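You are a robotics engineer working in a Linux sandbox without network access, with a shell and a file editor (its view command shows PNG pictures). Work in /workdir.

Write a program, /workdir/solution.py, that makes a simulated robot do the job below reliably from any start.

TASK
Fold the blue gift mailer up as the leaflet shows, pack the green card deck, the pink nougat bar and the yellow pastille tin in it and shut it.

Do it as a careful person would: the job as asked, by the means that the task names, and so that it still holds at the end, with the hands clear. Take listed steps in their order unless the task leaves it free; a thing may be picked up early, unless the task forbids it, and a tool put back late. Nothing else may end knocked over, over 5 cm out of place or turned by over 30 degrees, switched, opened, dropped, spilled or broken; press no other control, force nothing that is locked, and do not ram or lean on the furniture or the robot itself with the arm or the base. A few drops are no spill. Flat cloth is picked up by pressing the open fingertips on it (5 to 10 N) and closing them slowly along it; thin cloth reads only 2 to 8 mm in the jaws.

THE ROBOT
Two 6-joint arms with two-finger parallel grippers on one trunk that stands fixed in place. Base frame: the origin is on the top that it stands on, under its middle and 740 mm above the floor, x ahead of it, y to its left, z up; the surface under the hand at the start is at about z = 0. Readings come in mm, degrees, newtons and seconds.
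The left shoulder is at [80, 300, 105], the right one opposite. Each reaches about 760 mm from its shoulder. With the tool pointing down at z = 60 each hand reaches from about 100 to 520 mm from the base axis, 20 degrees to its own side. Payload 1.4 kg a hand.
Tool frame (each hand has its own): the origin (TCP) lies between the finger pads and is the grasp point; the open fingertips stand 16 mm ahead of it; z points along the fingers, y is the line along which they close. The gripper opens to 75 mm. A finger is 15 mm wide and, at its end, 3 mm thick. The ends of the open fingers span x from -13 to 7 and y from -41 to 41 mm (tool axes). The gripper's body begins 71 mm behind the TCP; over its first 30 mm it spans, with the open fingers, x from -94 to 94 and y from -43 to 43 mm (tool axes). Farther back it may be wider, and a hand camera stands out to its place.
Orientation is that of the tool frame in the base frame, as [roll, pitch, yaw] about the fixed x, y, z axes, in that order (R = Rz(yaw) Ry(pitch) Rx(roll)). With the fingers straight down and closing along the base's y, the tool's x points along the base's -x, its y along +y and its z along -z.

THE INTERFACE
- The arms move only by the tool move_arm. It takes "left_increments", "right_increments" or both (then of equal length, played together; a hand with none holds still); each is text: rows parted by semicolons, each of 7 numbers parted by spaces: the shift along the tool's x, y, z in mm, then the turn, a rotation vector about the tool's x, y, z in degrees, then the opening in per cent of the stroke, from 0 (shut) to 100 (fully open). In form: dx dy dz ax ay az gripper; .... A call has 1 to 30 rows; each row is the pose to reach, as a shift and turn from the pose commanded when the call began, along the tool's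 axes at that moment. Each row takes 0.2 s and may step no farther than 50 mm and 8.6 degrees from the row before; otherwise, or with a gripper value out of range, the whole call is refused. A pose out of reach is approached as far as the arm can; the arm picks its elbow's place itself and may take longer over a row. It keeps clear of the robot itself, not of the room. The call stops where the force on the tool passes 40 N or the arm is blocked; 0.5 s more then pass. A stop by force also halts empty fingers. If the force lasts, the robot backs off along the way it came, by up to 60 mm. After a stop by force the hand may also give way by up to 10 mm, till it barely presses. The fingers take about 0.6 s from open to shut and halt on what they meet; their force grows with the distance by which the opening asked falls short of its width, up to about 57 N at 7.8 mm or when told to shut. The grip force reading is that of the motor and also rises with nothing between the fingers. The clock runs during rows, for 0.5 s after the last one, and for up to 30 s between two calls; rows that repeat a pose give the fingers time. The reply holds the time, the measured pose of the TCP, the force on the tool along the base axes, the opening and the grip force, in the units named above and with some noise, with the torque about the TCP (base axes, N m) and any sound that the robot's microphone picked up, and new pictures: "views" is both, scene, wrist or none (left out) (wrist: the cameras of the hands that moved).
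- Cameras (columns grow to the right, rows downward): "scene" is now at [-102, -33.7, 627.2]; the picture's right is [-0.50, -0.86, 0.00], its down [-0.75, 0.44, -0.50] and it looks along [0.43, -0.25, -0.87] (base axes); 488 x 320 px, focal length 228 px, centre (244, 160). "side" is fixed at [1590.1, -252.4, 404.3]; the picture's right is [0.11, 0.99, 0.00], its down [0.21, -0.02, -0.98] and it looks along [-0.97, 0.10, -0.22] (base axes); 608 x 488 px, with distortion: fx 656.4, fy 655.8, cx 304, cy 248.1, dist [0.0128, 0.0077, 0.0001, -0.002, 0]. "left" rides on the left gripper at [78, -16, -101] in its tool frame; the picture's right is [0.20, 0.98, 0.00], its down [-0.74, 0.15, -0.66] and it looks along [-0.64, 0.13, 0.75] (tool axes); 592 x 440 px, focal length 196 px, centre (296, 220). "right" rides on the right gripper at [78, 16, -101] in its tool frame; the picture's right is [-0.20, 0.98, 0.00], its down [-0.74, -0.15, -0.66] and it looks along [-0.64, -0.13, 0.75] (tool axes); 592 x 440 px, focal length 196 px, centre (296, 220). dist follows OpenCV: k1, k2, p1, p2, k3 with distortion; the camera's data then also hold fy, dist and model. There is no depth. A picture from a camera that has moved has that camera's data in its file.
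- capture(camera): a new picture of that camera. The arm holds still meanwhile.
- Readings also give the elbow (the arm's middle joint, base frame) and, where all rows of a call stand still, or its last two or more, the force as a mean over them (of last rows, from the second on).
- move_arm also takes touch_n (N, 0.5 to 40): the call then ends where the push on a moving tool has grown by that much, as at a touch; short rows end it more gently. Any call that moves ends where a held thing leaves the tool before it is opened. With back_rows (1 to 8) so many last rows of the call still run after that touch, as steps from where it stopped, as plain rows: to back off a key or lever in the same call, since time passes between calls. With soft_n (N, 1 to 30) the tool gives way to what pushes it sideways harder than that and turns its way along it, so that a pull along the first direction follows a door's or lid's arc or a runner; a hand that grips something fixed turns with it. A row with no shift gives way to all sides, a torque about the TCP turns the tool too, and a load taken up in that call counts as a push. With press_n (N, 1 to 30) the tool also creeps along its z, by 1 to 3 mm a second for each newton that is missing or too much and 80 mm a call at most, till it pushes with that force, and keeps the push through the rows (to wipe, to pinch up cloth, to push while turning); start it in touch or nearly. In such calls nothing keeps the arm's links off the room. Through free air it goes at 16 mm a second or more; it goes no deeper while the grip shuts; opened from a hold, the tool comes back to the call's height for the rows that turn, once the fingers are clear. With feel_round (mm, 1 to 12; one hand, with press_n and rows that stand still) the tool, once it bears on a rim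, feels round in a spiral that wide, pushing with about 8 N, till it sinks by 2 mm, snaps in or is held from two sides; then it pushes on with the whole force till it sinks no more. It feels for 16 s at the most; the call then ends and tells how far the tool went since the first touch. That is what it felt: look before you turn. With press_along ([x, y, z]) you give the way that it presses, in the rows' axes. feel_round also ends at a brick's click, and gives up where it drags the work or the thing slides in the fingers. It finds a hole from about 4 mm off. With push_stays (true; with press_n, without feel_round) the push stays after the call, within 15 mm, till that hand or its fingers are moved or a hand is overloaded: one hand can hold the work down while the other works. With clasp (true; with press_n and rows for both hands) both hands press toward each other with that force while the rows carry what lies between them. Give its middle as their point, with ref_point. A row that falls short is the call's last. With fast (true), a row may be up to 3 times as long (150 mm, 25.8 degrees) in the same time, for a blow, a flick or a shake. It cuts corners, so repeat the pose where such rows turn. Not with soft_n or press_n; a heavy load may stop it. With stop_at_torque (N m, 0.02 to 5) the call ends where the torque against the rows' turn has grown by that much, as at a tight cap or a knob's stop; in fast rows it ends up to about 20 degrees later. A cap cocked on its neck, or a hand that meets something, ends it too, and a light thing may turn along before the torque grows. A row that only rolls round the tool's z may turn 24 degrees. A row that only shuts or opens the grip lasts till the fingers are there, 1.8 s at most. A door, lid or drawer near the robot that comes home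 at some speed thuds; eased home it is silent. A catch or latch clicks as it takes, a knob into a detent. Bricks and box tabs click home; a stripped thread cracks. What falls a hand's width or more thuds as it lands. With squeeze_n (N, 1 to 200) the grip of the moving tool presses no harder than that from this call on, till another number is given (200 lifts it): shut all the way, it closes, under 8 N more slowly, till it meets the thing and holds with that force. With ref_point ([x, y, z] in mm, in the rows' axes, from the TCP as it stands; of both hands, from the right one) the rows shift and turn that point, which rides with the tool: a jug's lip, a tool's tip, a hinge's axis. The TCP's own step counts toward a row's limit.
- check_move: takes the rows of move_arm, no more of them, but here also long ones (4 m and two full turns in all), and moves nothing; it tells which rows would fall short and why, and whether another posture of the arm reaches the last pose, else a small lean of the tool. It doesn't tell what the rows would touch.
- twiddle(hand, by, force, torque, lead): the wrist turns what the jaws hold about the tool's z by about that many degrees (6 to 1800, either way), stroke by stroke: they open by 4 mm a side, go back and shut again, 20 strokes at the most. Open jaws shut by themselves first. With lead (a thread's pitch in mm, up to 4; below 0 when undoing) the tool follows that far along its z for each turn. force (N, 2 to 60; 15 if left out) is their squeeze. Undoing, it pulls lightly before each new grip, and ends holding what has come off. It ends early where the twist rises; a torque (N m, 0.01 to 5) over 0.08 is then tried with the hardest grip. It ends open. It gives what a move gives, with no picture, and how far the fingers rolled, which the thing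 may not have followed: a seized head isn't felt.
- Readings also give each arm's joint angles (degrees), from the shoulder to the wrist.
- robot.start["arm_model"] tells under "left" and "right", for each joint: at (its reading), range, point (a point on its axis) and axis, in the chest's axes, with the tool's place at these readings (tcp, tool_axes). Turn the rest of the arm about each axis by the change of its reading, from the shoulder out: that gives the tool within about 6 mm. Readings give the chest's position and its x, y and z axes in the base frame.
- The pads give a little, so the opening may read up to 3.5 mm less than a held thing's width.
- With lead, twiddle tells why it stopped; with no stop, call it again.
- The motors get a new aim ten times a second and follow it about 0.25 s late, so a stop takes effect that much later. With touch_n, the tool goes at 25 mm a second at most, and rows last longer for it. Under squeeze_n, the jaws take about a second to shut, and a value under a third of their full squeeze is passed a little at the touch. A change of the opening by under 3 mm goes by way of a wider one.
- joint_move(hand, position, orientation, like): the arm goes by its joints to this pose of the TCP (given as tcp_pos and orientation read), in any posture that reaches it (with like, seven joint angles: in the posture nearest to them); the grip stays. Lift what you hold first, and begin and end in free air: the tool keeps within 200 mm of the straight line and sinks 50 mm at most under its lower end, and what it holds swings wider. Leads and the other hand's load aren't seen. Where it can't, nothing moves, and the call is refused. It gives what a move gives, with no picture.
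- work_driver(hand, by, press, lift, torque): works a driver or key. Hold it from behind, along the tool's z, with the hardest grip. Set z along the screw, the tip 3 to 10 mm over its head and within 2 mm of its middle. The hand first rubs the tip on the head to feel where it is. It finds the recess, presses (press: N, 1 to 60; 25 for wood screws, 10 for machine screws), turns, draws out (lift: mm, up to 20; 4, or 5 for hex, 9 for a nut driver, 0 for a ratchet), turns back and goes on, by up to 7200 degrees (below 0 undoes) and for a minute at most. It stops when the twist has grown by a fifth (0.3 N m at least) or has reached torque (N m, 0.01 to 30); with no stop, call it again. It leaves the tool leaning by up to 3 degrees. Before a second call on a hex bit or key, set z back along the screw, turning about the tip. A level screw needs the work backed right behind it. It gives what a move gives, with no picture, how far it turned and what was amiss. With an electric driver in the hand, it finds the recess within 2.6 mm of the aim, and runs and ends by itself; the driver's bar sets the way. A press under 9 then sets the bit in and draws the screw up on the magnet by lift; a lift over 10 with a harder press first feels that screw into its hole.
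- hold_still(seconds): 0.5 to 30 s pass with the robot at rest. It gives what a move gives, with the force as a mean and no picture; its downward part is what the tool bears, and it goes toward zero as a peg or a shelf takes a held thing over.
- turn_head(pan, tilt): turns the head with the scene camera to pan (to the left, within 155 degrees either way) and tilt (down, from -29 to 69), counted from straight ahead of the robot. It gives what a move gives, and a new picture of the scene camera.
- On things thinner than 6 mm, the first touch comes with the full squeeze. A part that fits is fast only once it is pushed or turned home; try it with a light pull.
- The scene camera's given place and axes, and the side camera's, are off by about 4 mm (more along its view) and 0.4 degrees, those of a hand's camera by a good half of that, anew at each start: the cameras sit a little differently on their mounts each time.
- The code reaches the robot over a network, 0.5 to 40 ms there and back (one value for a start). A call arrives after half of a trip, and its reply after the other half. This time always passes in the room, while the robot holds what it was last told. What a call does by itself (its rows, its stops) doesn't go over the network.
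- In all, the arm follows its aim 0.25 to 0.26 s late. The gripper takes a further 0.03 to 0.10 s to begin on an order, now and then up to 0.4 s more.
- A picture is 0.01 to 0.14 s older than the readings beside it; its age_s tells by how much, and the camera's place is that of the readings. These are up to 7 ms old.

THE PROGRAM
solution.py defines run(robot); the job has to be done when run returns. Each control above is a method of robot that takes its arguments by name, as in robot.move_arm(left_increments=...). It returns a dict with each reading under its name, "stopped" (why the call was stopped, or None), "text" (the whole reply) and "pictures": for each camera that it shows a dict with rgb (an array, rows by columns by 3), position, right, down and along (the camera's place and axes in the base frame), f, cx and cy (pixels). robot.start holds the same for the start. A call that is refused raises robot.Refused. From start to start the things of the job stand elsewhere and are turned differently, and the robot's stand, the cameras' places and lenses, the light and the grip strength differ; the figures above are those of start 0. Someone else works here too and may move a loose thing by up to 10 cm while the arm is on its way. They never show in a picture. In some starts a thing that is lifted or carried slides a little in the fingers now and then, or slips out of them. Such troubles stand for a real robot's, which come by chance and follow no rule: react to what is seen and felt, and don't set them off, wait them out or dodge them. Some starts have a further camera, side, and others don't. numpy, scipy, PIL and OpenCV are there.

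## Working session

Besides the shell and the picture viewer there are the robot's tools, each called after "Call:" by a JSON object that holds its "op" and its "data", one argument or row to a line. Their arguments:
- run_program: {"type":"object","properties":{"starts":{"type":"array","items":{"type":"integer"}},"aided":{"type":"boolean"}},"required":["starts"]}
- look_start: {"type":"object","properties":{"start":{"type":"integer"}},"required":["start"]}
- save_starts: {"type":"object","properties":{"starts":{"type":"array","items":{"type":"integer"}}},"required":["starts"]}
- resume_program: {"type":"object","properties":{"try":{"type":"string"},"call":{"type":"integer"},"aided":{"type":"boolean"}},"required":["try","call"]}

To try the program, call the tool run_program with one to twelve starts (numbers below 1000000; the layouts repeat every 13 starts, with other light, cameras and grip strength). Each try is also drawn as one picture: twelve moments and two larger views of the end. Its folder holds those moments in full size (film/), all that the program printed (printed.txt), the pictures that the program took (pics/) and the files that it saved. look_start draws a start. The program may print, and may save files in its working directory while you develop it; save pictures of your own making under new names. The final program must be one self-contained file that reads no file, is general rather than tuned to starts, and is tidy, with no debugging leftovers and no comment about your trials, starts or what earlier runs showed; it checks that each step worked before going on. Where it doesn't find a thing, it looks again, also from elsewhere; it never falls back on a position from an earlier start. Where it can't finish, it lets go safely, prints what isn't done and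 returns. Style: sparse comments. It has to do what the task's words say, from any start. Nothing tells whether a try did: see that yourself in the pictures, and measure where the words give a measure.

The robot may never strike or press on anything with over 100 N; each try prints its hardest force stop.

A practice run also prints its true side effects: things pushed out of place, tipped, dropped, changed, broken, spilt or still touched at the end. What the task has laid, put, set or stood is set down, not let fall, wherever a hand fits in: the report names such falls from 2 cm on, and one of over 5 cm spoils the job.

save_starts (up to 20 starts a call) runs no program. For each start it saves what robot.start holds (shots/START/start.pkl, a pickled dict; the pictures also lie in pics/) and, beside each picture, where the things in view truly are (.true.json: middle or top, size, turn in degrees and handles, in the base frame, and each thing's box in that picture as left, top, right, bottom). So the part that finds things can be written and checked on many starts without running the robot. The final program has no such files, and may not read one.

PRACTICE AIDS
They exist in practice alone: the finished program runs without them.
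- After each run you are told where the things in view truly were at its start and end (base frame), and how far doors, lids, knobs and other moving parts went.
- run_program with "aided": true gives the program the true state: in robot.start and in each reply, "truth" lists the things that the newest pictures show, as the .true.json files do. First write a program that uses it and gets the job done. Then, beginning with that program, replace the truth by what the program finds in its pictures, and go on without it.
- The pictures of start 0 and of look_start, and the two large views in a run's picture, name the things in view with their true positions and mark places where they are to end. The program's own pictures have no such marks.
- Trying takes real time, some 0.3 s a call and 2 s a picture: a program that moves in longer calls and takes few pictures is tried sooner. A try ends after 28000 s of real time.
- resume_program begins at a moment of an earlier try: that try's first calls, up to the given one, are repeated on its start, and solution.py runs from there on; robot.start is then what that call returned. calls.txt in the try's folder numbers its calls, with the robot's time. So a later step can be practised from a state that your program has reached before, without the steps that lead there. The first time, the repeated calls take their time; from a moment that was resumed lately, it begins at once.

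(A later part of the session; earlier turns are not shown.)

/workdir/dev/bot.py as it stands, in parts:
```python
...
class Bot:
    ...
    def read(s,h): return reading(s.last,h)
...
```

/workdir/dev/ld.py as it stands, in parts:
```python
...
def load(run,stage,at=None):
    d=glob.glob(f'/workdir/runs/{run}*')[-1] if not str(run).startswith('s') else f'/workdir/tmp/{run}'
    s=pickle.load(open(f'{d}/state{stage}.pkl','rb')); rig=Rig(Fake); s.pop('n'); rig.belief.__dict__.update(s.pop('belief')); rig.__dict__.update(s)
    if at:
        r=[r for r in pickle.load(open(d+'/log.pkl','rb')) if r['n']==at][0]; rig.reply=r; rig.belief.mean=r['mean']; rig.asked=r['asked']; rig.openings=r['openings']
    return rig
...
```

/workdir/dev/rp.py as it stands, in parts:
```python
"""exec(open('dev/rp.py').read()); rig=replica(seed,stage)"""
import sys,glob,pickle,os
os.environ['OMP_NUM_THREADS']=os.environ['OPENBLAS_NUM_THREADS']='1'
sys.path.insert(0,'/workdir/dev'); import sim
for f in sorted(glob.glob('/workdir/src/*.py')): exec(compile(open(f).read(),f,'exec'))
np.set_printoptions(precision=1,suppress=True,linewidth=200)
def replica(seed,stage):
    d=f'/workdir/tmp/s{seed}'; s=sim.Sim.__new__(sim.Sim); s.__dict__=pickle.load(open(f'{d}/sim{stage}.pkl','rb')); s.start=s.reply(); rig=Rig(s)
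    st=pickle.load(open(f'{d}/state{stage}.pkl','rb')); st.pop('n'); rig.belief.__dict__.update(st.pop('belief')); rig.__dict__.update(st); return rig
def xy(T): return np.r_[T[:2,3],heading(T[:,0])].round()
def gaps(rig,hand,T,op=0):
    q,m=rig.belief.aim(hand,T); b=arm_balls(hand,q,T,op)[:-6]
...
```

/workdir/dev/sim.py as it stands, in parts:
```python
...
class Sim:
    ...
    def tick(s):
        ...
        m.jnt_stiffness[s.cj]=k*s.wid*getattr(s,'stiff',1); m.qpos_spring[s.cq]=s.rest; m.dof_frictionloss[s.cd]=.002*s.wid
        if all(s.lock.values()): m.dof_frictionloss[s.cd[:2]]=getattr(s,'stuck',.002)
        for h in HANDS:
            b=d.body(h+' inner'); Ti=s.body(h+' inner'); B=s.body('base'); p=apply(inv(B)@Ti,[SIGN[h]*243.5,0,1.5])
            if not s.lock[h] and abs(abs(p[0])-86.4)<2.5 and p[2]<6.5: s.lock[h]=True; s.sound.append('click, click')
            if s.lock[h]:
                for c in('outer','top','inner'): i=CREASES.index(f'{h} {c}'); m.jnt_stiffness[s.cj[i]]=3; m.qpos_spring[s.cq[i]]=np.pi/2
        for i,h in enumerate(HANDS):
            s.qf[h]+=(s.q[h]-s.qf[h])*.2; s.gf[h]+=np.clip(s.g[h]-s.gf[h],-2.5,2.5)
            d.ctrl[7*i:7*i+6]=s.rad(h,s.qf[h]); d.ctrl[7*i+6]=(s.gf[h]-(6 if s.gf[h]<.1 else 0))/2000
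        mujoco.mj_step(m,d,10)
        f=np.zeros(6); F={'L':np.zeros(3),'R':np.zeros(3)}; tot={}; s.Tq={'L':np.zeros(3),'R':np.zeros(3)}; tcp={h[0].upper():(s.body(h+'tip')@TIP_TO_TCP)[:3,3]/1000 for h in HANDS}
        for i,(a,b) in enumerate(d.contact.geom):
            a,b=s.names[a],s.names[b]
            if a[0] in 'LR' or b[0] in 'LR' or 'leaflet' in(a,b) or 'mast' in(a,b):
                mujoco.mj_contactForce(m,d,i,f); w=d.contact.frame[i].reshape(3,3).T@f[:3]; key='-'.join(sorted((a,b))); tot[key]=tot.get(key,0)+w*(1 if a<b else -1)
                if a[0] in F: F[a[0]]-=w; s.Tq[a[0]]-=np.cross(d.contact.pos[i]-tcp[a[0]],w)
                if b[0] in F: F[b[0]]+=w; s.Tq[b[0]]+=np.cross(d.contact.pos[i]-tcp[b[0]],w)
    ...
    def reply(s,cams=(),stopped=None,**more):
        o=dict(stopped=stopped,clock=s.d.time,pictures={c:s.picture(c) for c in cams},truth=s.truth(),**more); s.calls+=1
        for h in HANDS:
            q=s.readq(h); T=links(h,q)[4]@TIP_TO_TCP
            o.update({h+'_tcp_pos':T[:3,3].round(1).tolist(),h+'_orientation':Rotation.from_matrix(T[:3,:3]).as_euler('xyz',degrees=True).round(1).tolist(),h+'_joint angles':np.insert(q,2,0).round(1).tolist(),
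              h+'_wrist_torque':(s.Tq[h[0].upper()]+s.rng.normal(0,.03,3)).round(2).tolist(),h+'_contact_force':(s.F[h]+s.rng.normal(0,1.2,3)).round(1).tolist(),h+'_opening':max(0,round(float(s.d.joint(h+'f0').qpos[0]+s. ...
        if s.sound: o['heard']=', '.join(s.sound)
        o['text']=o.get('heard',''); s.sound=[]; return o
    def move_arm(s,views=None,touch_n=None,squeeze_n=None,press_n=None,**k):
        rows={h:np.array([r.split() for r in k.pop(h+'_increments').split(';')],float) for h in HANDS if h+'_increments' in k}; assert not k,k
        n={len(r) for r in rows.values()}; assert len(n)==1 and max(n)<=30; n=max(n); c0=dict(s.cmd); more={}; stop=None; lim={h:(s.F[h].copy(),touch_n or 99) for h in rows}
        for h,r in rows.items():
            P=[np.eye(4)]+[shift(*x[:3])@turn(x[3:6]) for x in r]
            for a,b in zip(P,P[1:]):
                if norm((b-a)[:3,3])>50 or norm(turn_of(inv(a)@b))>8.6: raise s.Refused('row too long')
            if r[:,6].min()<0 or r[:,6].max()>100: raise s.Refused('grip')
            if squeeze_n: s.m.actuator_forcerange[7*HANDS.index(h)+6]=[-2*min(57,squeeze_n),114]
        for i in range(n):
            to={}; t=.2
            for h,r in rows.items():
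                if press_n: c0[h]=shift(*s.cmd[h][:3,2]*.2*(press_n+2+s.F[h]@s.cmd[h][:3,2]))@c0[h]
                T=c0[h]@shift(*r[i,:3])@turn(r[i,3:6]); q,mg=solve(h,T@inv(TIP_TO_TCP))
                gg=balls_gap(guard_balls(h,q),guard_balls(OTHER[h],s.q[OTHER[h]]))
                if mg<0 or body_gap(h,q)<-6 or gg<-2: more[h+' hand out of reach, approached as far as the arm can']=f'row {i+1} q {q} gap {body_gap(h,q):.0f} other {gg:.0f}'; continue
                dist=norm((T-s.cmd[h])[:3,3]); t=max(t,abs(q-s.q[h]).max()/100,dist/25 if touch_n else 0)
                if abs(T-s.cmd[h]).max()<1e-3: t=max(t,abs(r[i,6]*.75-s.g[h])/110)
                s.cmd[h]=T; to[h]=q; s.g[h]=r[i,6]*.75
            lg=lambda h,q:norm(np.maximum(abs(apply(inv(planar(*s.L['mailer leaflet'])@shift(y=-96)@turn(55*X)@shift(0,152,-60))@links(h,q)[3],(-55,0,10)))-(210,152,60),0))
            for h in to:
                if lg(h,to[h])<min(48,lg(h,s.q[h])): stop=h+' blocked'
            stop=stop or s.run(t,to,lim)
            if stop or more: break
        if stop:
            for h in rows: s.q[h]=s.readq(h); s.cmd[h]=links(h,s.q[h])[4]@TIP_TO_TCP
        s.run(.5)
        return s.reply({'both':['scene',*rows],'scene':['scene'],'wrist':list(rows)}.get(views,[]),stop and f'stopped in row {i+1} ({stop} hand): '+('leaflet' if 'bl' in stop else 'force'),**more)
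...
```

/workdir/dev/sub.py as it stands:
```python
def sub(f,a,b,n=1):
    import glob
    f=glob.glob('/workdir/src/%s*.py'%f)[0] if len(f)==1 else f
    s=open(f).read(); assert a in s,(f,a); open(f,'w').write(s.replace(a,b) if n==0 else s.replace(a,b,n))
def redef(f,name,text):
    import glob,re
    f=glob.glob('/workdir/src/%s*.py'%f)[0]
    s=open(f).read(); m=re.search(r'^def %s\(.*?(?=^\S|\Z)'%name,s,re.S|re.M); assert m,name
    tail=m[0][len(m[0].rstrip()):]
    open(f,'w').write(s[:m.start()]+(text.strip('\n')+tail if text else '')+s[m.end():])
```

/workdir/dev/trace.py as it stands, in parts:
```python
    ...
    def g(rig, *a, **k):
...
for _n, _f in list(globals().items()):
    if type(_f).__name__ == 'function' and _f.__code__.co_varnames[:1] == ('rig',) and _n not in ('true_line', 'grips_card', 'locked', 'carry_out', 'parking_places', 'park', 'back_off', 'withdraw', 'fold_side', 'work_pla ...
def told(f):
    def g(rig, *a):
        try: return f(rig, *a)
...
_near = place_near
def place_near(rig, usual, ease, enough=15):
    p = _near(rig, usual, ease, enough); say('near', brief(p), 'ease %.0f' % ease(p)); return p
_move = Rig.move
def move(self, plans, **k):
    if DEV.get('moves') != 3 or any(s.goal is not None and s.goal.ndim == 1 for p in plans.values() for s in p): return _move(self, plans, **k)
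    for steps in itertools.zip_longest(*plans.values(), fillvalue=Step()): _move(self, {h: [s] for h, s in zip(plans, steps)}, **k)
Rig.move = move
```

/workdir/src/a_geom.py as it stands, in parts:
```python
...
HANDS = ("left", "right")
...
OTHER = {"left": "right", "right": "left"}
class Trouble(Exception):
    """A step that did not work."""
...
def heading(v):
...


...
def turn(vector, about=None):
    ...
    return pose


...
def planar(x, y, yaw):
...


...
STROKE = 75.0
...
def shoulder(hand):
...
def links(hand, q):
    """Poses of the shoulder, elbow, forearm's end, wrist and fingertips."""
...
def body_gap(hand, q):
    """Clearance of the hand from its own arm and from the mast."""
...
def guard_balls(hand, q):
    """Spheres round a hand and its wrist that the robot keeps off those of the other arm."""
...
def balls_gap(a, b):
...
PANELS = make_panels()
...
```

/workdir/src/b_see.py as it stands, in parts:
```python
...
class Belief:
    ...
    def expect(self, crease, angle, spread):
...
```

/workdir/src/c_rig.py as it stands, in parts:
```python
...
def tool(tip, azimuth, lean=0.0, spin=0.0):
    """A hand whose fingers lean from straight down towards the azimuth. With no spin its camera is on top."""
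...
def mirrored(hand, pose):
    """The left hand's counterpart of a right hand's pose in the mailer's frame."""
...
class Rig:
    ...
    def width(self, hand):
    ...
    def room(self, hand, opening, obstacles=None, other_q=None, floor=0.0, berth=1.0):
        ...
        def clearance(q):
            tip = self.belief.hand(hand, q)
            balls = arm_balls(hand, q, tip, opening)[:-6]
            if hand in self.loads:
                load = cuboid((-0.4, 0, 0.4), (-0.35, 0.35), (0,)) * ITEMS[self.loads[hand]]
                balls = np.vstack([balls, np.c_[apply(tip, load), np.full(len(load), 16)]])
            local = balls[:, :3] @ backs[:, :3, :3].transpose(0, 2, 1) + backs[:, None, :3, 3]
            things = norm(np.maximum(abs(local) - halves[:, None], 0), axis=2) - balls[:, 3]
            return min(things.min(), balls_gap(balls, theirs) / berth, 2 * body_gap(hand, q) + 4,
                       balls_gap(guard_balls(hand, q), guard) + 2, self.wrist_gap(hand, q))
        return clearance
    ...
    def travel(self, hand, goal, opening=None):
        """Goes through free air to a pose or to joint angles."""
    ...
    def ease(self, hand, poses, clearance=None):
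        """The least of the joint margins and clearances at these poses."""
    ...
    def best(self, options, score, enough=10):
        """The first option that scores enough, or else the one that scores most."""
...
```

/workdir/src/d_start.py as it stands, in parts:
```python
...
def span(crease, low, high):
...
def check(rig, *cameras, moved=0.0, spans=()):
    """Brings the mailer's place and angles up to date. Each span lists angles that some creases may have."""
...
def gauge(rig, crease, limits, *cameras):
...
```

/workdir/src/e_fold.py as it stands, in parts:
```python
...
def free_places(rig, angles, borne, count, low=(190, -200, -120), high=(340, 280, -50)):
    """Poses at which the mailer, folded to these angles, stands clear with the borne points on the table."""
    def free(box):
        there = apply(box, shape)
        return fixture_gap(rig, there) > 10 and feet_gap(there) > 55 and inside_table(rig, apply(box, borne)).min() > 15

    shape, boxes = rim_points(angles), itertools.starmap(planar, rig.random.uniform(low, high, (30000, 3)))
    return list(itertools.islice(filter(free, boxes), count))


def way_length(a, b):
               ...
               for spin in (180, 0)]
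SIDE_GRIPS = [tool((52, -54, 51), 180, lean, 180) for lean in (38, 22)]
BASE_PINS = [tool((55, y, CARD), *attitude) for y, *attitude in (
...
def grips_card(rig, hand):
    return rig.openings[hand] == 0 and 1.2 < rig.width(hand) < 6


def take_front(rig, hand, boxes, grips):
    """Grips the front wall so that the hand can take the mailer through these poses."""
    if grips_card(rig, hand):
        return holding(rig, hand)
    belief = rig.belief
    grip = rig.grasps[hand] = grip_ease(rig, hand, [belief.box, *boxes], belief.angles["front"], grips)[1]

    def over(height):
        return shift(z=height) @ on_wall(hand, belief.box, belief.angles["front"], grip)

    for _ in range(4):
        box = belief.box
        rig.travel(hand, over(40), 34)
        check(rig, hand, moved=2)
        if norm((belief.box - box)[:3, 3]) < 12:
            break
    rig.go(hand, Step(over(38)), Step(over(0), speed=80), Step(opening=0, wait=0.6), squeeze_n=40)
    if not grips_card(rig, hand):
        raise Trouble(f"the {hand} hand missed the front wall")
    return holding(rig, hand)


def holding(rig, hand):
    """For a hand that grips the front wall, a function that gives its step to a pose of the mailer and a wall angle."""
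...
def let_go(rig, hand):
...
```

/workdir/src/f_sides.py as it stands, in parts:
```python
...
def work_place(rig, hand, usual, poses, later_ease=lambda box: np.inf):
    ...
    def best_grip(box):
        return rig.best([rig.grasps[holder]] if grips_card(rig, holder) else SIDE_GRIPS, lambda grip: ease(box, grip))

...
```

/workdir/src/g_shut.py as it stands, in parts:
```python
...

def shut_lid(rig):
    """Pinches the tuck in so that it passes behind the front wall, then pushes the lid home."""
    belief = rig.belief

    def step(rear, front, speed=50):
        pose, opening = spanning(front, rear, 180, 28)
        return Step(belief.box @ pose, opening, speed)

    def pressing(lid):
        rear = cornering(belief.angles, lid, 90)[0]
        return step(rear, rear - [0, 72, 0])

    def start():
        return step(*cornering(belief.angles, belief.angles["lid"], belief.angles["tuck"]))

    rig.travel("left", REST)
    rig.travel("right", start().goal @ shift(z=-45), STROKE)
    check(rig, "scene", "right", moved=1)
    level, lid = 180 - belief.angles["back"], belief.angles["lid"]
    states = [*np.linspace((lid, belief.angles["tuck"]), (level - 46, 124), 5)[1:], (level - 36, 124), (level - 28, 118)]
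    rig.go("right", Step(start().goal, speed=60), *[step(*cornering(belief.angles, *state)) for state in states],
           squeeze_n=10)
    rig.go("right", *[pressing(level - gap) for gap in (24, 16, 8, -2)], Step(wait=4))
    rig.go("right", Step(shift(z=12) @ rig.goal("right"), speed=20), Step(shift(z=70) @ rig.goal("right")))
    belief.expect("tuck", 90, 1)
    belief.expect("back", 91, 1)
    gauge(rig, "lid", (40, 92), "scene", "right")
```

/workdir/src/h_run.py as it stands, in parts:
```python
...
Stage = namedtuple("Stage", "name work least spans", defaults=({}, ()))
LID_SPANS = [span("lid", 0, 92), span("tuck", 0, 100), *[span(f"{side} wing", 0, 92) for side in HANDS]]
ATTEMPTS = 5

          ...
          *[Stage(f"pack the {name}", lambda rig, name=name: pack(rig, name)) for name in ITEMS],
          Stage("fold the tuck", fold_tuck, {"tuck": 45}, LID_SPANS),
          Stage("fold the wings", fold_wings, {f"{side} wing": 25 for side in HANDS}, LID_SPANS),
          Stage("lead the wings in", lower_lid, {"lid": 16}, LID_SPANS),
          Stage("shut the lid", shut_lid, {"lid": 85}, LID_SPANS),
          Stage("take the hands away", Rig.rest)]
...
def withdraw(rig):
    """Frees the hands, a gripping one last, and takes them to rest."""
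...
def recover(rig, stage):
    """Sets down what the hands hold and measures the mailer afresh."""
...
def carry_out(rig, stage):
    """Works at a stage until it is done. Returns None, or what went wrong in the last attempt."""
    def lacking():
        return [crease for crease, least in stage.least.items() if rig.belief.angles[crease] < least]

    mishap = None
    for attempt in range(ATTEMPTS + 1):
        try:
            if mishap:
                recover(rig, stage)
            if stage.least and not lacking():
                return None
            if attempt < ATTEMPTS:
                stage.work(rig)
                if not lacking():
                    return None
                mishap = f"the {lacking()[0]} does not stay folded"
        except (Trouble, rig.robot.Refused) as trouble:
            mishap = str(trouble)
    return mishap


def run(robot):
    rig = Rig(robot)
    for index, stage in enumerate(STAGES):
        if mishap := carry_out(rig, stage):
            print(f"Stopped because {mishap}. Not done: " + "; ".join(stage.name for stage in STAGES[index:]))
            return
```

```bash
cd /workdir && cat > tmp/e.py <<'E'
exec(open('dev/sub.py').read())
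sub('c','''            return min(things.min(), balls_gap(balls, theirs) / berth, 2 * body_gap(hand, q) + 4,
''','''            outreach = (links(hand, np.r_[0, q[1:]])[3][:3, 3] - shoulder(hand))[0]
            return min(things.min(), balls_gap(balls, theirs) / berth, 2 * body_gap(hand, q) + 4, outreach - 50,
''')
sub('g','''def shut_lid(rig):''','''def lid_span(wings=(88,)):
    """The ways in which the lid may stand once its flaps are folded."""
    return [{"left wing": left, "right wing": right, "tuck": np.interp(lid, (60, 72), (65, 90)), "lid": lid}
            for left, right, lid in itertools.product(wings, wings, range(0, 93, 4)) if lid < 40 or left == right == 88]


def view_profile(rig, guesses):
    """Measures the lid from low down on both sides, where it shows against the room."""
    for hand in HANDS[::-1]:
        room = rig.room(hand, STROKE)
        poses = [rig.belief.box @ mirrored(hand, turn(bearing * Z) @ tool((190, 0, 35), 180, lean, 180))
                 for lean in (30, 10) for bearing in (0, 15, -15, 30)]
        rig.travel(hand, rig.best(poses, lambda pose: rig.ease(hand, [pose], room))[1], STROKE)
    check(rig, *HANDS, "scene", moved=4, spans=[guesses])


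def shut_lid(rig):''')
sub('g','''    belief.expect("tuck", 90, 1)
    belief.expect("back", 91, 1)
    gauge(rig, "lid", (40, 92), "scene", "right")
''','''    view_profile(rig, lid_span())
''')
sub('h','''LID_SPANS = [span("lid", 0, 92), span("tuck", 0, 100), *[span(f"{side} wing", 0, 92) for side in HANDS]]
''','''WINGS = [f"{side} wing" for side in HANDS]
''')
sub('h','{"tuck": 45}, LID_SPANS','{"tuck": 45}, [span("tuck", 0, 100)]')
sub('h','{f"{side} wing": 25 for side in HANDS}, LID_SPANS','dict.fromkeys(WINGS, 25), [span(wing, 0, 80) for wing in WINGS]')
sub('h','{"lid": 16}, LID_SPANS','{"lid": 16, **dict.fromkeys(WINGS, 75)}, [lid_span((50, 88))]')
sub('h','{"lid": 85}, LID_SPANS','{"lid": 85}, [lid_span()]')
sub('h','''    mishap = None
    for attempt in range(ATTEMPTS + 1):
        try:
            if mishap:
                recover(rig, stage)
''','''    mishap, upset = None, False
    for attempt in range(ATTEMPTS + 1):
        try:
            if upset:
                recover(rig, stage)
''')
sub('h','mishap = f"the {lacking()[0]} does not stay folded"','mishap, upset = f"the {lacking()[0]} does not stay folded", False')
sub('h','mishap = str(trouble)','mishap, upset = str(trouble), True')
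sub('h','''            print(f"Stopped''','''            with contextlib.suppress(Trouble, robot.Refused):
                withdraw(rig)
            print(f"Stopped''')
E
python tmp/e.py; time ./batch "3 99 tries=2" 4 9 10 11 12 1;  N=2 ./sum 4 9 10 11 12 1; ./br 4 9 10 11 12 1
```

```text
4: 5 call 206 t373 cpu74 FAILED Trouble('the mailer is not as it should be')
   RETRY [fold_ears:94, fold_ear:85] out of reach
   RETRY [fold_side:300, roll_side:229, bear_evenly:131] the left hand slipped off the ears
9: 5 call 169 t292 cpu46 FAILED Trouble('the right hand missed the front wall')
   RETRY [fold_side:299, raise_side:207, tip_over:180, bring:245, take_front:169] the right hand missed the front wall
   RETRY [fold_side:299, raise_side:207, tip_over:180, bring:245, take_front:169] the right hand missed the front wall
10: 5 call 176 t311 cpu46 FAILED Trouble('the mailer is not as it should be')
   RETRY [fold_side:299, raise_side:207, tip_over:180, bring:245, take_front:169] the right hand missed the front wall
   RETRY [fold_side:299, raise_side:207, tip_over:180, bring:245, take_front:169] the right hand missed the front wall
11: 5 call 177 t320 cpu31 FAILED Trouble('the mailer is not as it should be')
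   RETRY [fold_side:299, raise_side:207, tip_over:180, bring:245, take_front:169] the right hand missed the front wall
   RETRY [recover:62, check:77] the mailer is not as it should be
12: 5 call 210 t349 cpu22 FAILED Trouble('the right hand missed the front wall')
   RETRY [fold_side:299, raise_side:207, tip_over:180, bring:245, take_front:169] the right hand missed the front wall
   RETRY [fold_side:299, raise_side:207, tip_over:180, bring:245, take_front:169] the right hand missed the front wall
1: 16 call 406 t699 cpu4 ALL DONE
4:|3 r(141,-12,-87) |4 e16 r(215,-23,-91) e20 r(255,95,-123) |5 e-10 l(196,32,-101) !r[ 41 -54 161 22 82 67] -7 other 158 e3 l(225,58,-103) e11 l(219,38,-95) |6 e26 r(219,64,-101) e-10 r(243,122,-106) 
9:|4 e17 r(225,-54,-83) e17 r(232,-42,-86) |5 e8 l(213,65,-100) e-8 l(232,36,-90) !r[ 62 -3 123 39 96 43 ] 54 other -6 |6 e27 r(242,38,-94) e26 r(243,38,-95) 
10:|3 r(217,23,-82) |4 e16 r(229,-57,-86) e17 r(224,-45,-84) |5 e2 l(209,65,-100) e3 l(229,40,-92) |6 e25 r(252,30,-99) e25 r(233,38,-94) 
11:|3 r(205,33,-85) |4 e19 r(230,-57,-82) e16 r(230,-44,-88) |5 e4 l(211,81,-101) e16 l(229,40,-100) |6 e26 r(254,79,-103) 
12:|4 e16 r(236,-35,-87) e16 r(226,-31,-88) |5 e15 l(225,26,-88) e15 l(291,-4,-62) |6 e26 r(260,10,-73) e39 r(255,14,-68) 
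1:|3 r(206,33,-80) |4 e22 r(232,-56,-85) e17 r(232,-43,-88) |5 e6 l(213,66,-101) e15 l(225,43,-95) |6 e26 r(232,58,-93) e15 r(248,40,-88) |7 e35 l(247,-27,-95) e21 r(248,-24,-94) |16 
real	6m46.902s
user	10m9.625s
sys	0m1.371s
```

```bash
cd /workdir && for s in 9 12; do ./so $s 5 999 190 | sed 's/ l[fb]e [0-9]*\/[0-9]*//g' | grep -v near | awk '/RETRY/{exit} {print}' | tail -17; done
```

```text
 fit 153 r 1.00 box [211.5 60.7 -99.2] t0 l[1.9 -1.2 0.8] r[-0.5 2.3 0. ] F 77/77 B 70/70
 fit 158 rs 0.96 box [210.7 61. -99.2] t0 l[1.8 1.4 0.7] r[0.6 2.3 -0. ] F 77/76 B 70/70 rbe 84/83
 hits {'Lfin-front': 64, 'Rfin-right back ear': 13}
 > fold_ear right front call 158 t278
 > bring left [232. 36. 0. -90.] call 159 t281
 fit 162 sl 0.96 box [231. 39.1 -90.2] t0 l[3.1 0.8 0.8] F 77/77 B 70/71 rbe 84/83
 hits {'Lfin-front': 59}
 fit 164 r 0.99 box [231.5 36.7 -89.9] t0 l[4.1 1.8 0.8] r[1. 2.2 0.3] F 76/76 B 70/70 rbe 84/83
 !! 165 right row 14 q [62.4 -3.2 123.4 39.6 96.5 43. ] gap 54 other -6
 fit 168 rs 0.99 box [232.2 37.8 -90.2] t0 l[2.9 1.7 0.9] r[-0.3 3.1 0.2] F 76/76 B 71/71 rfe 72/65 rbe 84/83
 hits {'Lfin-front': 65, 'Rfin-right front ear': 7}
== done 5 call 169 t292 cpu46
== 6 fold the right wall
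> raise_side right call 169 t292
 > tip_over right call 169 t292
 > bring right [242. 38. 0. -94.] .. ([30. -54. 51. 0.],[30. -54. 51. 0.]) call 170 t296
 fit 173 r 0.97 box [234.4 38.3 -90.7] t0 r[-0.9 -0.8 -0.9] F 76/76 B 70/70 rfe 72/65 rbe 84/83
 hits {'Lfin-front': 11}
 fit 193 r 1.00 box [225.4 24.2 -88. ] t0 l[1.8 -0.2 0.8] r[-0.7 1.4 0.1] F 73/72 B 70/70
 fit 198 rs 1.00 box [224.8 23.2 -88.1] t1 l[0.6 -0.5 0.6] r[-0.4 1.5 -0.4] F 73/72 B 70/70 rbe 86/85
 hits {'Lfin-front': 6, 'Rfin-right back ear': 4}
 > fold_ear right front call 198 t331
 > bring left [291. -4. 0. -62.] call 199 t333
 fit 202 sl 1.00 box [290. -3.6 -62.3] t1 l[1.5 -1.1 0.6] F 73/72 B 70/70 rbe 86/85
 hits {'Lfin-front': 5}
 fit 204 r 0.99 box [290.6 -3.3 -62. ] t1 l[2. -0.6 0.7] r[0.3 2.3 0. ] F 73/72 B 70/70 rbe 86/85
 fit 209 rs 0.99 box [289.1 -3. -62.2] t2 l[2. -1.1 0.5] r[-0.5 4.6 -0.2] F 73/73 B 70/71 rfe 84/87 rbe 86/85 ro -0/2
 hits {'Lfin-front': 7, 'Rfin-right front ear': 4, 'Lfin-left front ear': 2}
== done 5 call 210 t349 cpu22
== 6 fold the right wall
> raise_side right call 210 t349
 > tip_over right call 210 t349
 > bring right [260. 10. 0. -73.] .. ([30. -54. 51. 0.],[30. -54. 51. 0.]) call 211 t353
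 fit 213 r 0.99 box [288.4 -3.2 -60.9] t0 r[-3.9 1.3 -1.5] F 73/75 B 70/71 rfe 84/87 rbe 86/85
```

```bash
cd /workdir && ./rs 12 6 6 tries=1 moves=1; ./so 12 6 99 150 | grep '^ *m ' | head -4;  ./rs 9 5 5 tries=1 moves=2; ./so 9 5 99 150 | grep '^ *m ' | head -9; python - <<'E'
import pickle,glob,numpy as np
for d in ('035','068','075','076'):
    L=pickle.load(open(glob.glob('/workdir/runs/'+d+'*')[0]+'/log.pkl','rb'))
    print(d,sorted({r[h+'_opening'] for r in L for h in('left','right') if r.get('openings',{}).get(h)==0}))
E
```

```text
failed
 m 211 t353 l d[1 0 -1] F[0 -1 1] o34.0 | 289 -2 2 -61 0 F75 B71 lfe94 lbe85 rfe87 rbe85
 m 212 t357 r d[0 0 -1] F[1 -2 0] o34.0 | 289 -2 2 -61 0
 m 214 t359 r d[-1 0 0] F[-9 -8 -4] o1.0 | 287 -2 2 -61 0 F72
 m 215 t361 l d[0 0 0] F[0 1 0] o49.0 | 287 -3 4 -62 1 lo2
 m 145 t254 l d[1 -1 0] F[0 0 1] o0.0 r d[1 0 0] F[1 0 2] o34.0 | 229 -42 2 -86 0 F75 B70 lfe95 lbe86
 m 146 t259 l d[-1 1 0] F[0 0 2] o34.0 r d[1 0 0] F[2 2 1] o34.0 | 229 -42 2 -86 0
 m 148 t261 l d[0 -2 1] F[0 0 7] o2.6 r d[1 0 0] F[1 0 0] o34.0 | 229 -44 2 -86 0
 m 149 t263 l d[-1 -3 2] F[-7 4 11] o2.6 r d[1 0 0] F[0 -3 0] o34.0 | 210 61 2 -100 0
 m 152 t266 l d[-4 -4 2] F[-6 2 14] o2.2 r d[1 -1 0] F[2 0 -2] o0.0 | 207 61 2 -99 0 lbe85
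 m 154 t273 l d[4 1 1] F[-1 4 -1] o1.7 r d[-2 0 -1] F[-2 0 0] o0.0 | 216 65 2 -99 0 B58 rbe145
 m 155 t275 l d[3 1 1] F[5 -2 1] o2.2 r d[-2 0 -1] F[-2 -2 0] o0.0 | 216 65 2 -99 0
 m 156 t278 l d[-3 -3 2] F[-11 2 16] o1.6 r d[1 0 0] F[0 -1 -1] o0.0 | 207 60 2 -99 0 B71 rbe83
 m 159 t281 l d[-3 -4 2] F[-11 4 18] o2.0 r d[1 0 0] F[-2 2 -2] o0.0 | 207 58 2 -100 0 F77
035 [0.0, 2.6, 49.3, 56.3]
068 [0.0, 2.6, 8.6, 8.8, 9.0]
075 [0.0, 2.2, 2.4]
076 [2.2]
```

```bash
cd /workdir && cat > tmp/e.py <<'E'
exec(open('dev/sub.py').read())
redef('f','place_near','''
def place_near(rig, usual, ease, enough=15):
    """A free pose of the mailer that weighs ease of work against the distance from the usual x, y and yaw."""
    best, middle = (-np.inf, None), usual
    for scale in (0.1, 0.3, 0.6, 1, 0.5, 0.3, 0.2, 0.1):
        reach = scale * np.array([80, 140, 30])
        for box in free_places(rig, rig.belief.angles, PANELS["base"][3], 30, middle - reach, middle + reach):
            cost = way_length(box, planar(*usual)) / 20
            if enough - cost > best[0] and (score := min(enough, ease(box)) - cost) > best[0]:
                best, middle = (score, box), np.r_[box[:2, 3], heading(box[:, 0])]
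    if best[1] is None:
        raise Trouble("there is no room to work")
    return best[1]
''')
sub('e','rig.random.uniform(low, high, (30000, 3))','rig.random.uniform(low, high, (40 * count, 3))')
sub('e','''    if grips_card(rig, hand):
        return holding(rig, hand)
''','''    if grips_card(rig, hand):
        if any(np.allclose(grip, rig.grasps[hand]) for grip in grips):
            return holding(rig, hand)
        let_go(rig, hand)
''')
sub('e','1.2 < rig.width(hand) < 6','0.8 < rig.width(hand) < 6')
sub('f','rig.best([rig.grasps[holder]] if grips_card(rig, holder) else SIDE_GRIPS, lambda','rig.best(SIDE_GRIPS, lambda')
sub('dev/sim.py','s.gf[h]+=np.clip(s.g[h]-s.gf[h],-2.5,2.5)','s.gf[h]+=np.clip((s.g[h] or -6)-s.gf[h],-2.5 if s.gf[h]>7 else -.6,2.5)')
sub('dev/sim.py','(s.gf[h]-(6 if s.gf[h]<.1 else 0))/2000','s.gf[h]/2000')
sub('dev/sim.py','-2*min(57,squeeze_n)','-2*min(25,squeeze_n)')
E
python tmp/e.py; time ./batch "4 99 tries=2" 4 9 10 11 12;  N=2 ./sum 4 9 10 11 12; ./br 4 9 10 11 12
```

```text
4: 4 call 160 t293 cpu24 FAILED Trouble('the right back ear does not stay folded')
   RETRY [fold_ears:95, fold_ear:82, travel:258] stopped in row 17 (right hand): force
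9: 16 call 396 t672 cpu3 ALL DONE
10: 16 call 412 t704 cpu3 ALL DONE
11: 16 call 411 t706 cpu1 ALL DONE
12: 16 call 445 t749 cpu1 ALL DONE
4:|4 e18 r(216,-21,-90) e8 r(210,-38,-86) |5 e-11 l(209,54,-104) e-10 l(215,56,-105) e10 l(220,41,-94) 
9:|4 e19 r(228,-57,-83) e17 r(230,-42,-88) |5 e8 l(228,59,-103) e19 l(231,42,-91) |6 e25 r(235,40,-92) e18 r(249,24,-89) |7 e36 l(250,-25,-94) e20 r(250,-31,-96) |16 
10:|4 e15 r(226,-55,-84) e15 r(233,-42,-85) |5 e2 l(234,58,-105) e16 l(228,41,-91) |6 e25 r(246,57,-115) e18 r(260,75,-93) |7 e29 l(250,-28,-95) e19 r(251,-27,-96) |8 e28 l(236,-16,-91) |16 
11:|4 e20 r(226,-55,-83) e17 r(230,-38,-88) |5 e4 l(214,69,-102) e15 l(229,38,-100) |6 e25 r(267,65,-106) e17 r(270,79,-95) |7 e34 l(250,-30,-95) e25 r(251,-27,-95) |8 e30 l(255,-3,-90) |16 
12:|4 e15 r(241,-38,-88) e16 r(228,-36,-89) |5 e18 l(226,26,-89) e0 l(192,55,-89) |6 e28 r(250,17,-72) e19 r(252,6,-81) |7 e40 l(250,-31,-95) e20 r(247,-28,-96) |8 e31 l(262,-11,-90) |16 
real	6m27.904s
user	11m9.319s
sys	0m1.585s
```

```bash
cd /workdir && python - <<'E'
exec(open('dev/sub.py').read())
sub('e','for lean in (38, 22)]','for lean in (38, 22, 46)]')
sub('mk',"moves={kw.get('moves',0)})","moves={kw.get('moves',0)},tries={kw.get('tries',0)})")
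E
./mk 0 99 tries=3 moves=1; df -h /workdir | tail -1; du -sh runs
```

```text
/dev/vda        252G  4.4G   77G   6% /
1.6G	runs
```

Call:
{"op": "run_program", "data": {
  "starts": [39,41,47,49],
  "aided": true
}}

```text
start 39: the program ran to its end; ended at 178 s after 87 calls; force stops 0; side effects: none; picture: runs/079_start39/film.png
truly, at the start (base frame, mm): blue gift mailer middle [360.0, -104.0, 2.0], turned 152.0 degrees; green card deck middle [375.0, -514.0, 8.0], turned 117.0 degrees; blue gift mailer inside top [358.0, -108.0, 3.0], turned 152.0 degrees; pink nougat bar middle [83.0, -114.0, 8.0], turned 102.0 degrees; yellow pastille tin middle [129.0, 108.0, 8.0], turned 101.0 degrees; blue gift mailer left lid wing middle [371.0, -314.0, 2.0], turned to 0.0 degrees (shut 90.0, open 0.0); blue gift mailer left back ear middle [418.0, -237.0, 2.0], turned to 0.0 degrees (shut 90.0, open 0.0); blue gift mailer lid middle [275.0, -262.0, 2.0], turned to -0.0 degrees (shut 90.0, open 0.0); blue gift mailer back wall middle [317.0, -184.0, 2.0], turned to -0.0 degrees (shut 90.0, open 0.0); blue gift mailer left outer wall middle [475.0, -166.0, 2.0], turned to -0.0 degrees (shut 90.0, open 0.0); blue gift mailer left wall top middle [510.0, -185.0, 2.0], turned to 0.0 degrees (shut 90.0, open 0.0); blue gift mailer tuck flap middle [235.0, -337.0, 2.0], turned to -0.0 degrees (shut 90.0, open 0.0); blue gift mailer left inner wall middle [544.0, -204.0, 2.0], turned to 0.0 degrees (shut 90.0, open 0.0); blue gift mailer right lid wing middle [179.0, -210.0, 2.0], turned to 0.0 degrees (shut 90.0, open 0.0); blue gift mailer left front ear middle [503.0, -80.0, 2.0], turned to -0.0 degrees (shut 90.0, open 0.0); blue gift mailer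 right back ear middle [218.0, -129.0, 2.0], turned to 0.0 degrees (shut 90.0, open 0.0)
truly, at the end (base frame, mm): blue gift mailer middle [342.0, -67.0, 2.0], turned -136.0 degrees; green card deck middle [375.0, -514.0, 8.0], turned 117.0 degrees; blue gift mailer inside top [345.0, -70.0, 3.0], turned -136.0 degrees; pink nougat bar middle [-23.0, 112.0, 8.0], turned 0.0 degrees; yellow pastille tin middle [476.0, -432.0, 8.0], turned 30.0 degrees; blue gift mailer right inner wall middle [193.0, -213.0, 2.0], turned to 0.0 degrees (shut 90.0, open 0.0); blue gift mailer right lid wing middle [389.0, -271.0, 2.0], turned to 0.2 degrees (shut 90.0, open 0.0); blue gift mailer right back ear middle [323.0, -211.0, 2.0], turned to 0.1 degrees (shut 90.0, open 0.0); blue gift mailer right wall top middle [221.0, -186.0, 2.0], turned to 0.0 degrees (shut 90.0, open 0.0); blue gift mailer right outer wall middle [249.0, -158.0, 2.0], turned to -0.0 degrees (shut 90.0, open 0.0); blue gift mailer lid middle [467.0, -196.0, 2.0], turned to 0.0 degrees (shut 90.0, open 0.0); blue gift mailer back wall middle [405.0, -132.0, 2.0], turned to -0.0 degrees (shut 90.0, open 0.0); blue gift mailer right front ear middle [198.0, -83.0, 2.0], turned to -0.0 degrees (shut 90.0, open 0.0); blue gift mailer tuck flap middle [527.0, -257.0, 2.0], turned to 0.1 degrees (shut 90.0, open 0.0); blue gift mailer left front ear middle [361.0, 76.0, 2.0], turned to 0.1 degrees (shut 90.0, open 0.0); blue gift mailer front wall middle [279.0, -3.0, 2.0], turned to -0.0 degrees (shut 90.0, open 0.0)
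truly, parts that move: blue gift mailer left lid wing turns from 90 (shut) to 0 (open) degrees: 0 at the start, 0 to 0.1 on the way, 0.1 at the end; blue gift mailer left back ear turns from 90 (shut) to 0 (open) degrees: 0 at the start, 0 to 0.1 on the way, 0.1 at the end; blue gift mailer lid turns from 90 (shut) to 0 (open) degrees: -0 at the start, -0 to -0 on the way, 0 at the end; blue gift mailer back wall turns from 90 (shut) to 0 (open) degrees: -0 at the start, -0 to -0 on the way, -0 at the end; blue gift mailer left outer wall turns from 90 (shut) to 0 (open) degrees: -0 at the start, -0.1 to -0 on the way, -0.1 at the end; blue gift mailer left wall top turns from 90 (shut) to 0 (open) degrees: 0 at the start, 0 to 0 on the way, 0 at the end; blue gift mailer tuck flap turns from 90 (shut) to 0 (open) degrees: -0 at the start, -0 to 0.1 on the way, 0.1 at the end; blue gift mailer left inner wall turns from 90 (shut) to 0 (open) degrees: 0 at the start, 0 to 0 on the way, 0 at the end
failed

start 41: the program ran to its end; ended at 181 s after 98 calls; force stops 0; side effects: none; picture: runs/079_start41/film.png
truly, at the start (base frame, mm): blue gift mailer middle [138.0, 109.0, 2.0], turned -103.0 degrees; green card deck middle [327.0, 320.0, 8.0], turned 88.0 degrees; blue gift mailer inside top [142.0, 108.0, 3.0], turned -103.0 degrees; pink nougat bar middle [215.0, -153.0, 8.0], turned -93.0 degrees; yellow pastille tin middle [241.0, -318.0, 8.0], turned -44.0 degrees; mailer leaflet middle [434.0, -320.0, 133.0], turned -90.0 degrees; blue gift mailer left lid wing middle [337.0, 175.0, 2.0], turned to 0.0 degrees (shut 90.0, open 0.0); blue gift mailer left back ear middle [251.0, 200.0, 2.0], turned to 0.0 degrees (shut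 90.0, open 0.0); blue gift mailer left inner wall middle [186.0, 313.0, 2.0], turned to 0.0 degrees (shut 90.0, open 0.0); blue gift mailer left wall top middle [177.0, 275.0, 2.0], turned to 0.0 degrees (shut 90.0, open 0.0); blue gift mailer left outer wall middle [168.0, 236.0, 2.0], turned to -0.0 degrees (shut 90.0, open 0.0); blue gift mailer lid middle [313.0, 68.0, 2.0], turned to -0.0 degrees (shut 90.0, open 0.0); blue gift mailer tuck flap middle [396.0, 49.0, 2.0], turned to -0.0 degrees (shut 90.0, open 0.0); blue gift mailer right lid wing middle [287.0, -38.0, 2.0], turned to 0.0 degrees (shut 90.0, open 0.0); blue gift mailer back wall middle [226.0, 89.0, 2.0], turned to -0.0 degrees (shut 90.0, open 0.0); blue gift mailer right back ear middle [199.0, -22.0, 2.0], turned to 0.0 degrees (shut 90.0, open 0.0)
truly, at the end (base frame, mm): blue gift mailer middle [236.0, 119.0, 2.0], turned -115.0 degrees; green card deck middle [415.0, 367.0, 8.0], turned -29.0 degrees; blue gift mailer inside top [239.0, 117.0, 3.0], turned -115.0 degrees; pink nougat bar middle [215.0, -404.0, 8.0], turned 149.0 degrees; yellow pastille tin middle [241.0, -318.0, 8.0], turned -44.0 degrees; blue gift mailer right front ear middle [107.0, 53.0, 2.0], turned to 0.0 degrees (shut 90.0, open 0.0); blue gift mailer front wall middle [154.0, 157.0, 2.0], turned to 0.0 degrees (shut 90.0, open 0.0); blue gift mailer right outer wall middle [181.0, 1.0, 2.0], turned to 0.0 degrees (shut 90.0, open 0.0); blue gift mailer right wall top middle [164.0, -35.0, 2.0], turned to 0.5 degrees (shut 90.0, open 0.0); blue gift mailer left front ear middle [203.0, 260.0, 2.0], turned to 0.0 degrees (shut 90.0, open 0.0); blue gift mailer left inner wall middle [324.0, 309.0, 2.0], turned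 to 0.0 degrees (shut 90.0, open 0.0); blue gift mailer left wall top middle [307.0, 273.0, 2.0], turned to 0.0 degrees (shut 90.0, open 0.0); blue gift mailer right inner wall middle [147.0, -70.0, 2.0], turned to -0.0 degrees (shut 90.0, open 0.0); blue gift mailer left outer wall middle [290.0, 237.0, 2.0], turned to 0.0 degrees (shut 90.0, open 0.0); blue gift mailer right back ear middle [268.0, -22.0, 2.0], turned to 0.1 degrees (shut 90.0, open 0.0); blue gift mailer back wall middle [318.0, 81.0, 2.0], turned to 0.0 degrees (shut 90.0, open 0.0)
truly, parts that move: blue gift mailer left lid wing turns from 90 (shut) to 0 (open) degrees: 0 at the start, 0 to 0 on the way, 0 at the end; blue gift mailer left back ear turns from 90 (shut) to 0 (open) degrees: 0 at the start, 0 to 0.1 on the way, 0.1 at the end; blue gift mailer left inner wall turns from 90 (shut) to 0 (open) degrees: 0 at the start, 0 to 0 on the way, 0 at the end; blue gift mailer left wall top turns from 90 (shut) to 0 (open) degrees: 0 at the start, 0 to 0 on the way, 0 at the end; blue gift mailer left outer wall turns from 90 (shut) to 0 (open) degrees: -0 at the start, -0 to -0 on the way, 0 at the end; blue gift mailer lid turns from 90 (shut) to 0 (open) degrees: -0 at the start, -0 to -0 on the way, -0 at the end; blue gift mailer tuck flap turns from 90 (shut) to 0 (open) degrees: -0 at the start, -0 to 0.2 on the way, 0.2 at the end; blue gift mailer right lid wing turns from 90 (shut) to 0 (open) degrees: 0 at the start, 0 to 0.1 on the way, 0.1 at the end
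failed

start 47: the simulator could not run this start; take another

start 49: the program ran to its end; ended at 217 s after 119 calls; force stops 0; side effects: none; picture: runs/079_start49/film.png
truly, at the start (base frame, mm): blue gift mailer middle [131.0, 122.0, 2.0], turned -79.0 degrees; green card deck middle [292.0, 404.0, 8.0], turned -122.0 degrees; blue gift mailer inside top [135.0, 123.0, 3.0], turned -79.0 degrees; pink nougat bar middle [246.0, -290.0, 8.0], turned 50.0 degrees; yellow pastille tin middle [66.0, -162.0, 8.0], turned -97.0 degrees; mailer leaflet middle [432.0, -257.0, 133.0], turned -88.0 degrees; blue gift mailer left lid wing middle [286.0, 263.0, 2.0], turned to 0.0 degrees (shut 90.0, open 0.0); blue gift mailer tuck flap middle [390.0, 172.0, 2.0], turned to -0.0 degrees (shut 90.0, open 0.0); blue gift mailer lid middle [307.0, 156.0, 2.0], turned to -0.0 degrees (shut 90.0, open 0.0); blue gift mailer left back ear middle [197.0, 251.0, 2.0], turned to 0.0 degrees (shut 90.0, open 0.0); blue gift mailer back wall middle [220.0, 139.0, 2.0], turned to -0.0 degrees (shut 90.0, open 0.0); blue gift mailer right inner wall middle [170.0, -83.0, 2.0], turned to 0.0 degrees (shut 90.0, open 0.0); blue gift mailer right lid wing middle [327.0, 48.0, 2.0], turned to 0.0 degrees (shut 90.0, open 0.0); blue gift mailer right wall top middle [163.0, -45.0, 2.0], turned to 0.0 degrees (shut 90.0, open 0.0); blue gift mailer left outer wall middle [106.0, 250.0, 2.0], turned to -0.0 degrees (shut 90.0, open 0.0); blue gift mailer left wall top middle [99.0, 289.0, 2.0], turned to 0.0 degrees (shut 90.0, open 0.0)
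truly, at the end (base frame, mm): blue gift mailer middle [220.0, 168.0, 2.0], turned -99.0 degrees; green card deck middle [373.0, 405.0, 8.0], turned -60.0 degrees; blue gift mailer inside top [224.0, 168.0, 3.0], turned -99.0 degrees; pink nougat bar middle [257.0, -308.0, 8.0], turned 0.0 degrees; yellow pastille tin middle [66.0, -162.0, 8.0], turned -97.0 degrees; blue gift mailer left inner wall middle [254.0, 375.0, 2.0], turned to 0.1 degrees (shut 90.0, open 0.0); blue gift mailer left wall top middle [247.0, 336.0, 2.0], turned to -0.1 degrees (shut 90.0, open 0.0); blue gift mailer left outer wall middle [241.0, 297.0, 2.0], turned to 0.0 degrees (shut 90.0, open 0.0); blue gift mailer left front ear middle [150.0, 295.0, 2.0], turned to 0.0 degrees (shut 90.0, open 0.0); blue gift mailer left back ear middle [326.0, 266.0, 2.0], turned to 0.1 degrees (shut 90.0, open 0.0); mailer leaflet middle [433.0, -260.0, 133.0], turned -88.0 degrees; blue gift mailer left lid wing middle [414.0, 247.0, 2.0], turned to 0.0 degrees (shut 90.0, open 0.0); blue gift mailer front wall middle [131.0, 183.0, 2.0], turned to 0.0 degrees (shut 90.0, open 0.0); blue gift mailer back wall middle [309.0, 154.0, 2.0], turned to 0.0 degrees (shut 90.0, open 0.0); blue gift mailer lid middle [397.0, 139.0, 2.0], turned to -0.0 degrees (shut 90.0, open 0.0); blue gift mailer right front ear middle [113.0, 70.0, 2.0], turned to 0.0 degrees (shut 90.0, open 0.0)
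truly, parts that move: blue gift mailer left lid wing turns from 90 (shut) to 0 (open) degrees: 0 at the start, 0 to 0 on the way, 0 at the end; blue gift mailer tuck flap turns from 90 (shut) to 0 (open) degrees: -0 at the start, -0 to 0.1 on the way, 0.1 at the end; blue gift mailer lid turns from 90 (shut) to 0 (open) degrees: -0 at the start, -0 to -0 on the way, -0 at the end; blue gift mailer left back ear turns from 90 (shut) to 0 (open) degrees: 0 at the start, 0 to 0.1 on the way, 0.1 at the end; blue gift mailer back wall turns from 90 (shut) to 0 (open) degrees: -0 at the start, -0 to -0 on the way, 0 at the end; blue gift mailer right inner wall turns from 90 (shut) to 0 (open) degrees: 0 at the start, 0 to 0.2 on the way, 0.1 at the end; blue gift mailer right lid wing turns from 90 (shut) to 0 (open) degrees: 0 at the start, 0 to 0.1 on the way, 0.1 at the end; blue gift mailer right wall top turns from 90 (shut) to 0 (open) degrees: 0 at the start, -0.2 to 0 on the way, -0.1 at the end
failed
```

```bash
cd /workdir; ./sum runs/079*{39,41,49}; for s in 41; do ./so 079_start$s 1 999 130 | awk '/fold_front/{p=1} /RETRY/{if(p)exit} p' | tail -14; done
```

```text
runs/079_start39: 0 call 26 t58 cpu12 FAILED Trouble('the mailer is not as it should be')
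   RETRY [raise_front:1432, clear_area:1232, pick:1134, travel:921] out of reach
   RETRY [raise_front:1433, slide:1313] stopped in row 4 (left hand): the arm was blocked (hand on something outside); the commanded pose is now the measured one
   RETRY [recover:2222, check:1057] the mailer is not as it should be
runs/079_start41: 0 call 25 t53 cpu12 FAILED Trouble('a move ended early: out of reach')
   RETRY [raise_front:1434, fold_front:1414, touch:966] out of reach
   RETRY [recover:2216, withdraw:2211, rest:926, travel:921] out of reach
   RETRY [recover:2216, withdraw:2211, rest:926, travel:921] out of reach
runs/079_start49: 0 call 25 t58 cpu12 FAILED Trouble('a move ended early: out of reach')
   RETRY [raise_front:1434, fold_front:1413] out of reach
   RETRY [recover:2216, withdraw:2211, rest:926, travel:921] out of reach
   RETRY [recover:2216, withdraw:2211, rest:926, travel:921] out of reach
 m 67 t147 r d[1 1 1] F[0 0 0] o44.0 | 236 119 2 -115 0
 m 68 t148 r d[1 0 1] F[0 1 1] o44.0 | 236 119 2 -115 0
 !! 69 right row 1 (row 1: meet the robot's body; short by 6.0 mm and 1.0 degrees)
 m 69 t149 r d[5 0 12] F[0 2 0] o44.0 | 236 119 2 -115 0
 !! 70 right row 1 (row 1: meet the robot's body; short by 6.0 mm and 1.0 degrees)
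 m 70 t150 r d[5 0 13] F[0 1 1] o44.0 | 236 119 2 -115 0
 !! 71 right row 2 (row 2: meet the robot's body; short by 4.0 mm and 0.0 degrees)
 m 71 t150 r d[5 0 13] F[0 1 0] o44.0 | 236 119 2 -115 0
 !! 72 right row 2 (row 2: meet the robot's body; short by 5.0 mm and 1.0 degrees)
 m 72 t152 r d[5 0 13] F[0 2 0] o44.0 | 236 119 2 -115 0
 !! 73 right row 2 (row 2: meet the robot's body; short by 5.0 mm and 1.0 degrees)
 m 73 t152 r d[5 0 13] F[1 0 -1] o44.0 | 236 119 2 -115 0
 !! 74 right row 3 (row 3: meet the robot's body; short by 6.0 mm and 2.0 degrees)
 m 74 t154 r d[6 -4 9] F[0 0 0] o44.0 | 236 119 2 -115 0
```

```bash
cd /workdir && cat dev/ld.py | cut -c1-200 | head -24; ls dev; cat > dev/shorts.py <<'E'
exec(open('/workdir/dev/rp.py').read())
for d in sys.argv[1:]:
    L=pickle.load(open(d+'/log.pkl','rb')); last=np.zeros(6)
    for r in L:
        for k,t in r.items():
            if 'out of reach' in k:
                h=k.split()[0]; q=np.delete(r[h+'_joint angles'],2); o=np.delete(r[OTHER[h]+'_joint angles'],2)
                if abs(q-last).max()>6: print(d[-7:],r['n'],h[0],q.round(),links(h,q)[4][:3,3].round(),'gap %.0f oth %.0f'%(body_gap(h,q),balls_gap(guard_balls(h,q),guard_balls(OTHER[h],o))),o.round(),re.sub(r".*?: the arm would ",'',t)[:40])
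                last=q
E
python dev/shorts.py runs/079*{39,41,49}
```

```text
exec(open('/workdir/dev/ex.py').read())
import pickle,glob
def load(run,stage,at=None):
    d=glob.glob(f'/workdir/runs/{run}*')[-1] if not str(run).startswith('s') else f'/workdir/tmp/{run}'
    s=pickle.load(open(f'{d}/state{stage}.pkl','rb')); rig=Rig(Fake); s.pop('n'); rig.belief.__dict__.update(s.pop('belief')); rig.__dict__.update(s)
    if at:
        r=[r for r in pickle.load(open(d+'/log.pkl','rb')) if r['n']==at][0]; rig.reply=r; rig.belief.mean=r['mean']; rig.asked=r['asked']; rig.openings=r['openings']
    return rig
def views_at(run,stage,n):
    rig=load(run,stage,n); r=rig.reply; st=[{h:f(h) for h in HANDS} for f in(rig.joints,rig.width)]
    return rig,[rig.belief.mount(View(k,p,*st,r['more']['loads'])) for k,p in r['pictures'].items()]
bot.py
cl.py
dry.py
e1.py
e10.py
e2.py
e3.py
e4.py
e5.py
e6.py
e7.py
e8.py
e9.py
ex.py
items.py
kin.py
ld.py
leaf4.pkl
lg.py
lib0.py
mont.py
p1.py
p2.py
rel.py
rp.py
sim.py
srch.py
sub.py
t1.py
t2.py
t3.py
t4.py
t5.py
t6.py
t7.py
t8.py
t9.py
tab.py
trace.py
vis0.py
vt.py
x3.py
x_arms.py
x_creep.py
x_p.py
x_seat.py
x_wall.py
start39 33 l [119. -12. 126.  65.  88. -53.] [ -5. 120.  61.] gap 15 oth 388 [-25. -20. 112.  72.  90.  -0.] meet the robot's body; short by 8.0 mm a
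start39 64 r [19. 36. 80. 46. 89.  1.] [ 492. -148.    9.] gap 174 oth 74 [72. 39. 73. 56. 91.  3.] meet the other arm; short by 4.0 mm and 
start39 67 l [72. 39. 74. 56. 91.  3.] [ 195. -121.   13.] gap 91 oth 75 [19. 36. 80. 46. 89.  1.] meet the other arm; short by 10.0 mm and
start41 63 r [ 92.  45.  63.  72.  89. -59.] [ 78. 136.  17.] gap 51 oth 69 [ 21.  22. 109.  55.  61.  -5.] meet the robot's body; short by 3.0 mm a
start41 77 l [-23. -18. 111.  72.  89.  -0.] [255. 378. 142.] gap 47 oth 107 [ 92.  45.  54.  82.  90. -60.] meet the other arm; short by 12.0 mm and
start49 88 r [ 93.  49.  53.  81.  91. -76.] [ 82. 149.  32.] gap 56 oth 92 [ -1.  11. 129.  48.  52. -16.] meet the robot's body; short by 8.0 mm a
start49 97 l [-21. -14. 114.  70.  82.  -5.] [262. 355. 117.] gap 43 oth 119 [ 93.  49.  54.  83.  91. -76.] meet the other arm; short by 21.0 mm and
```

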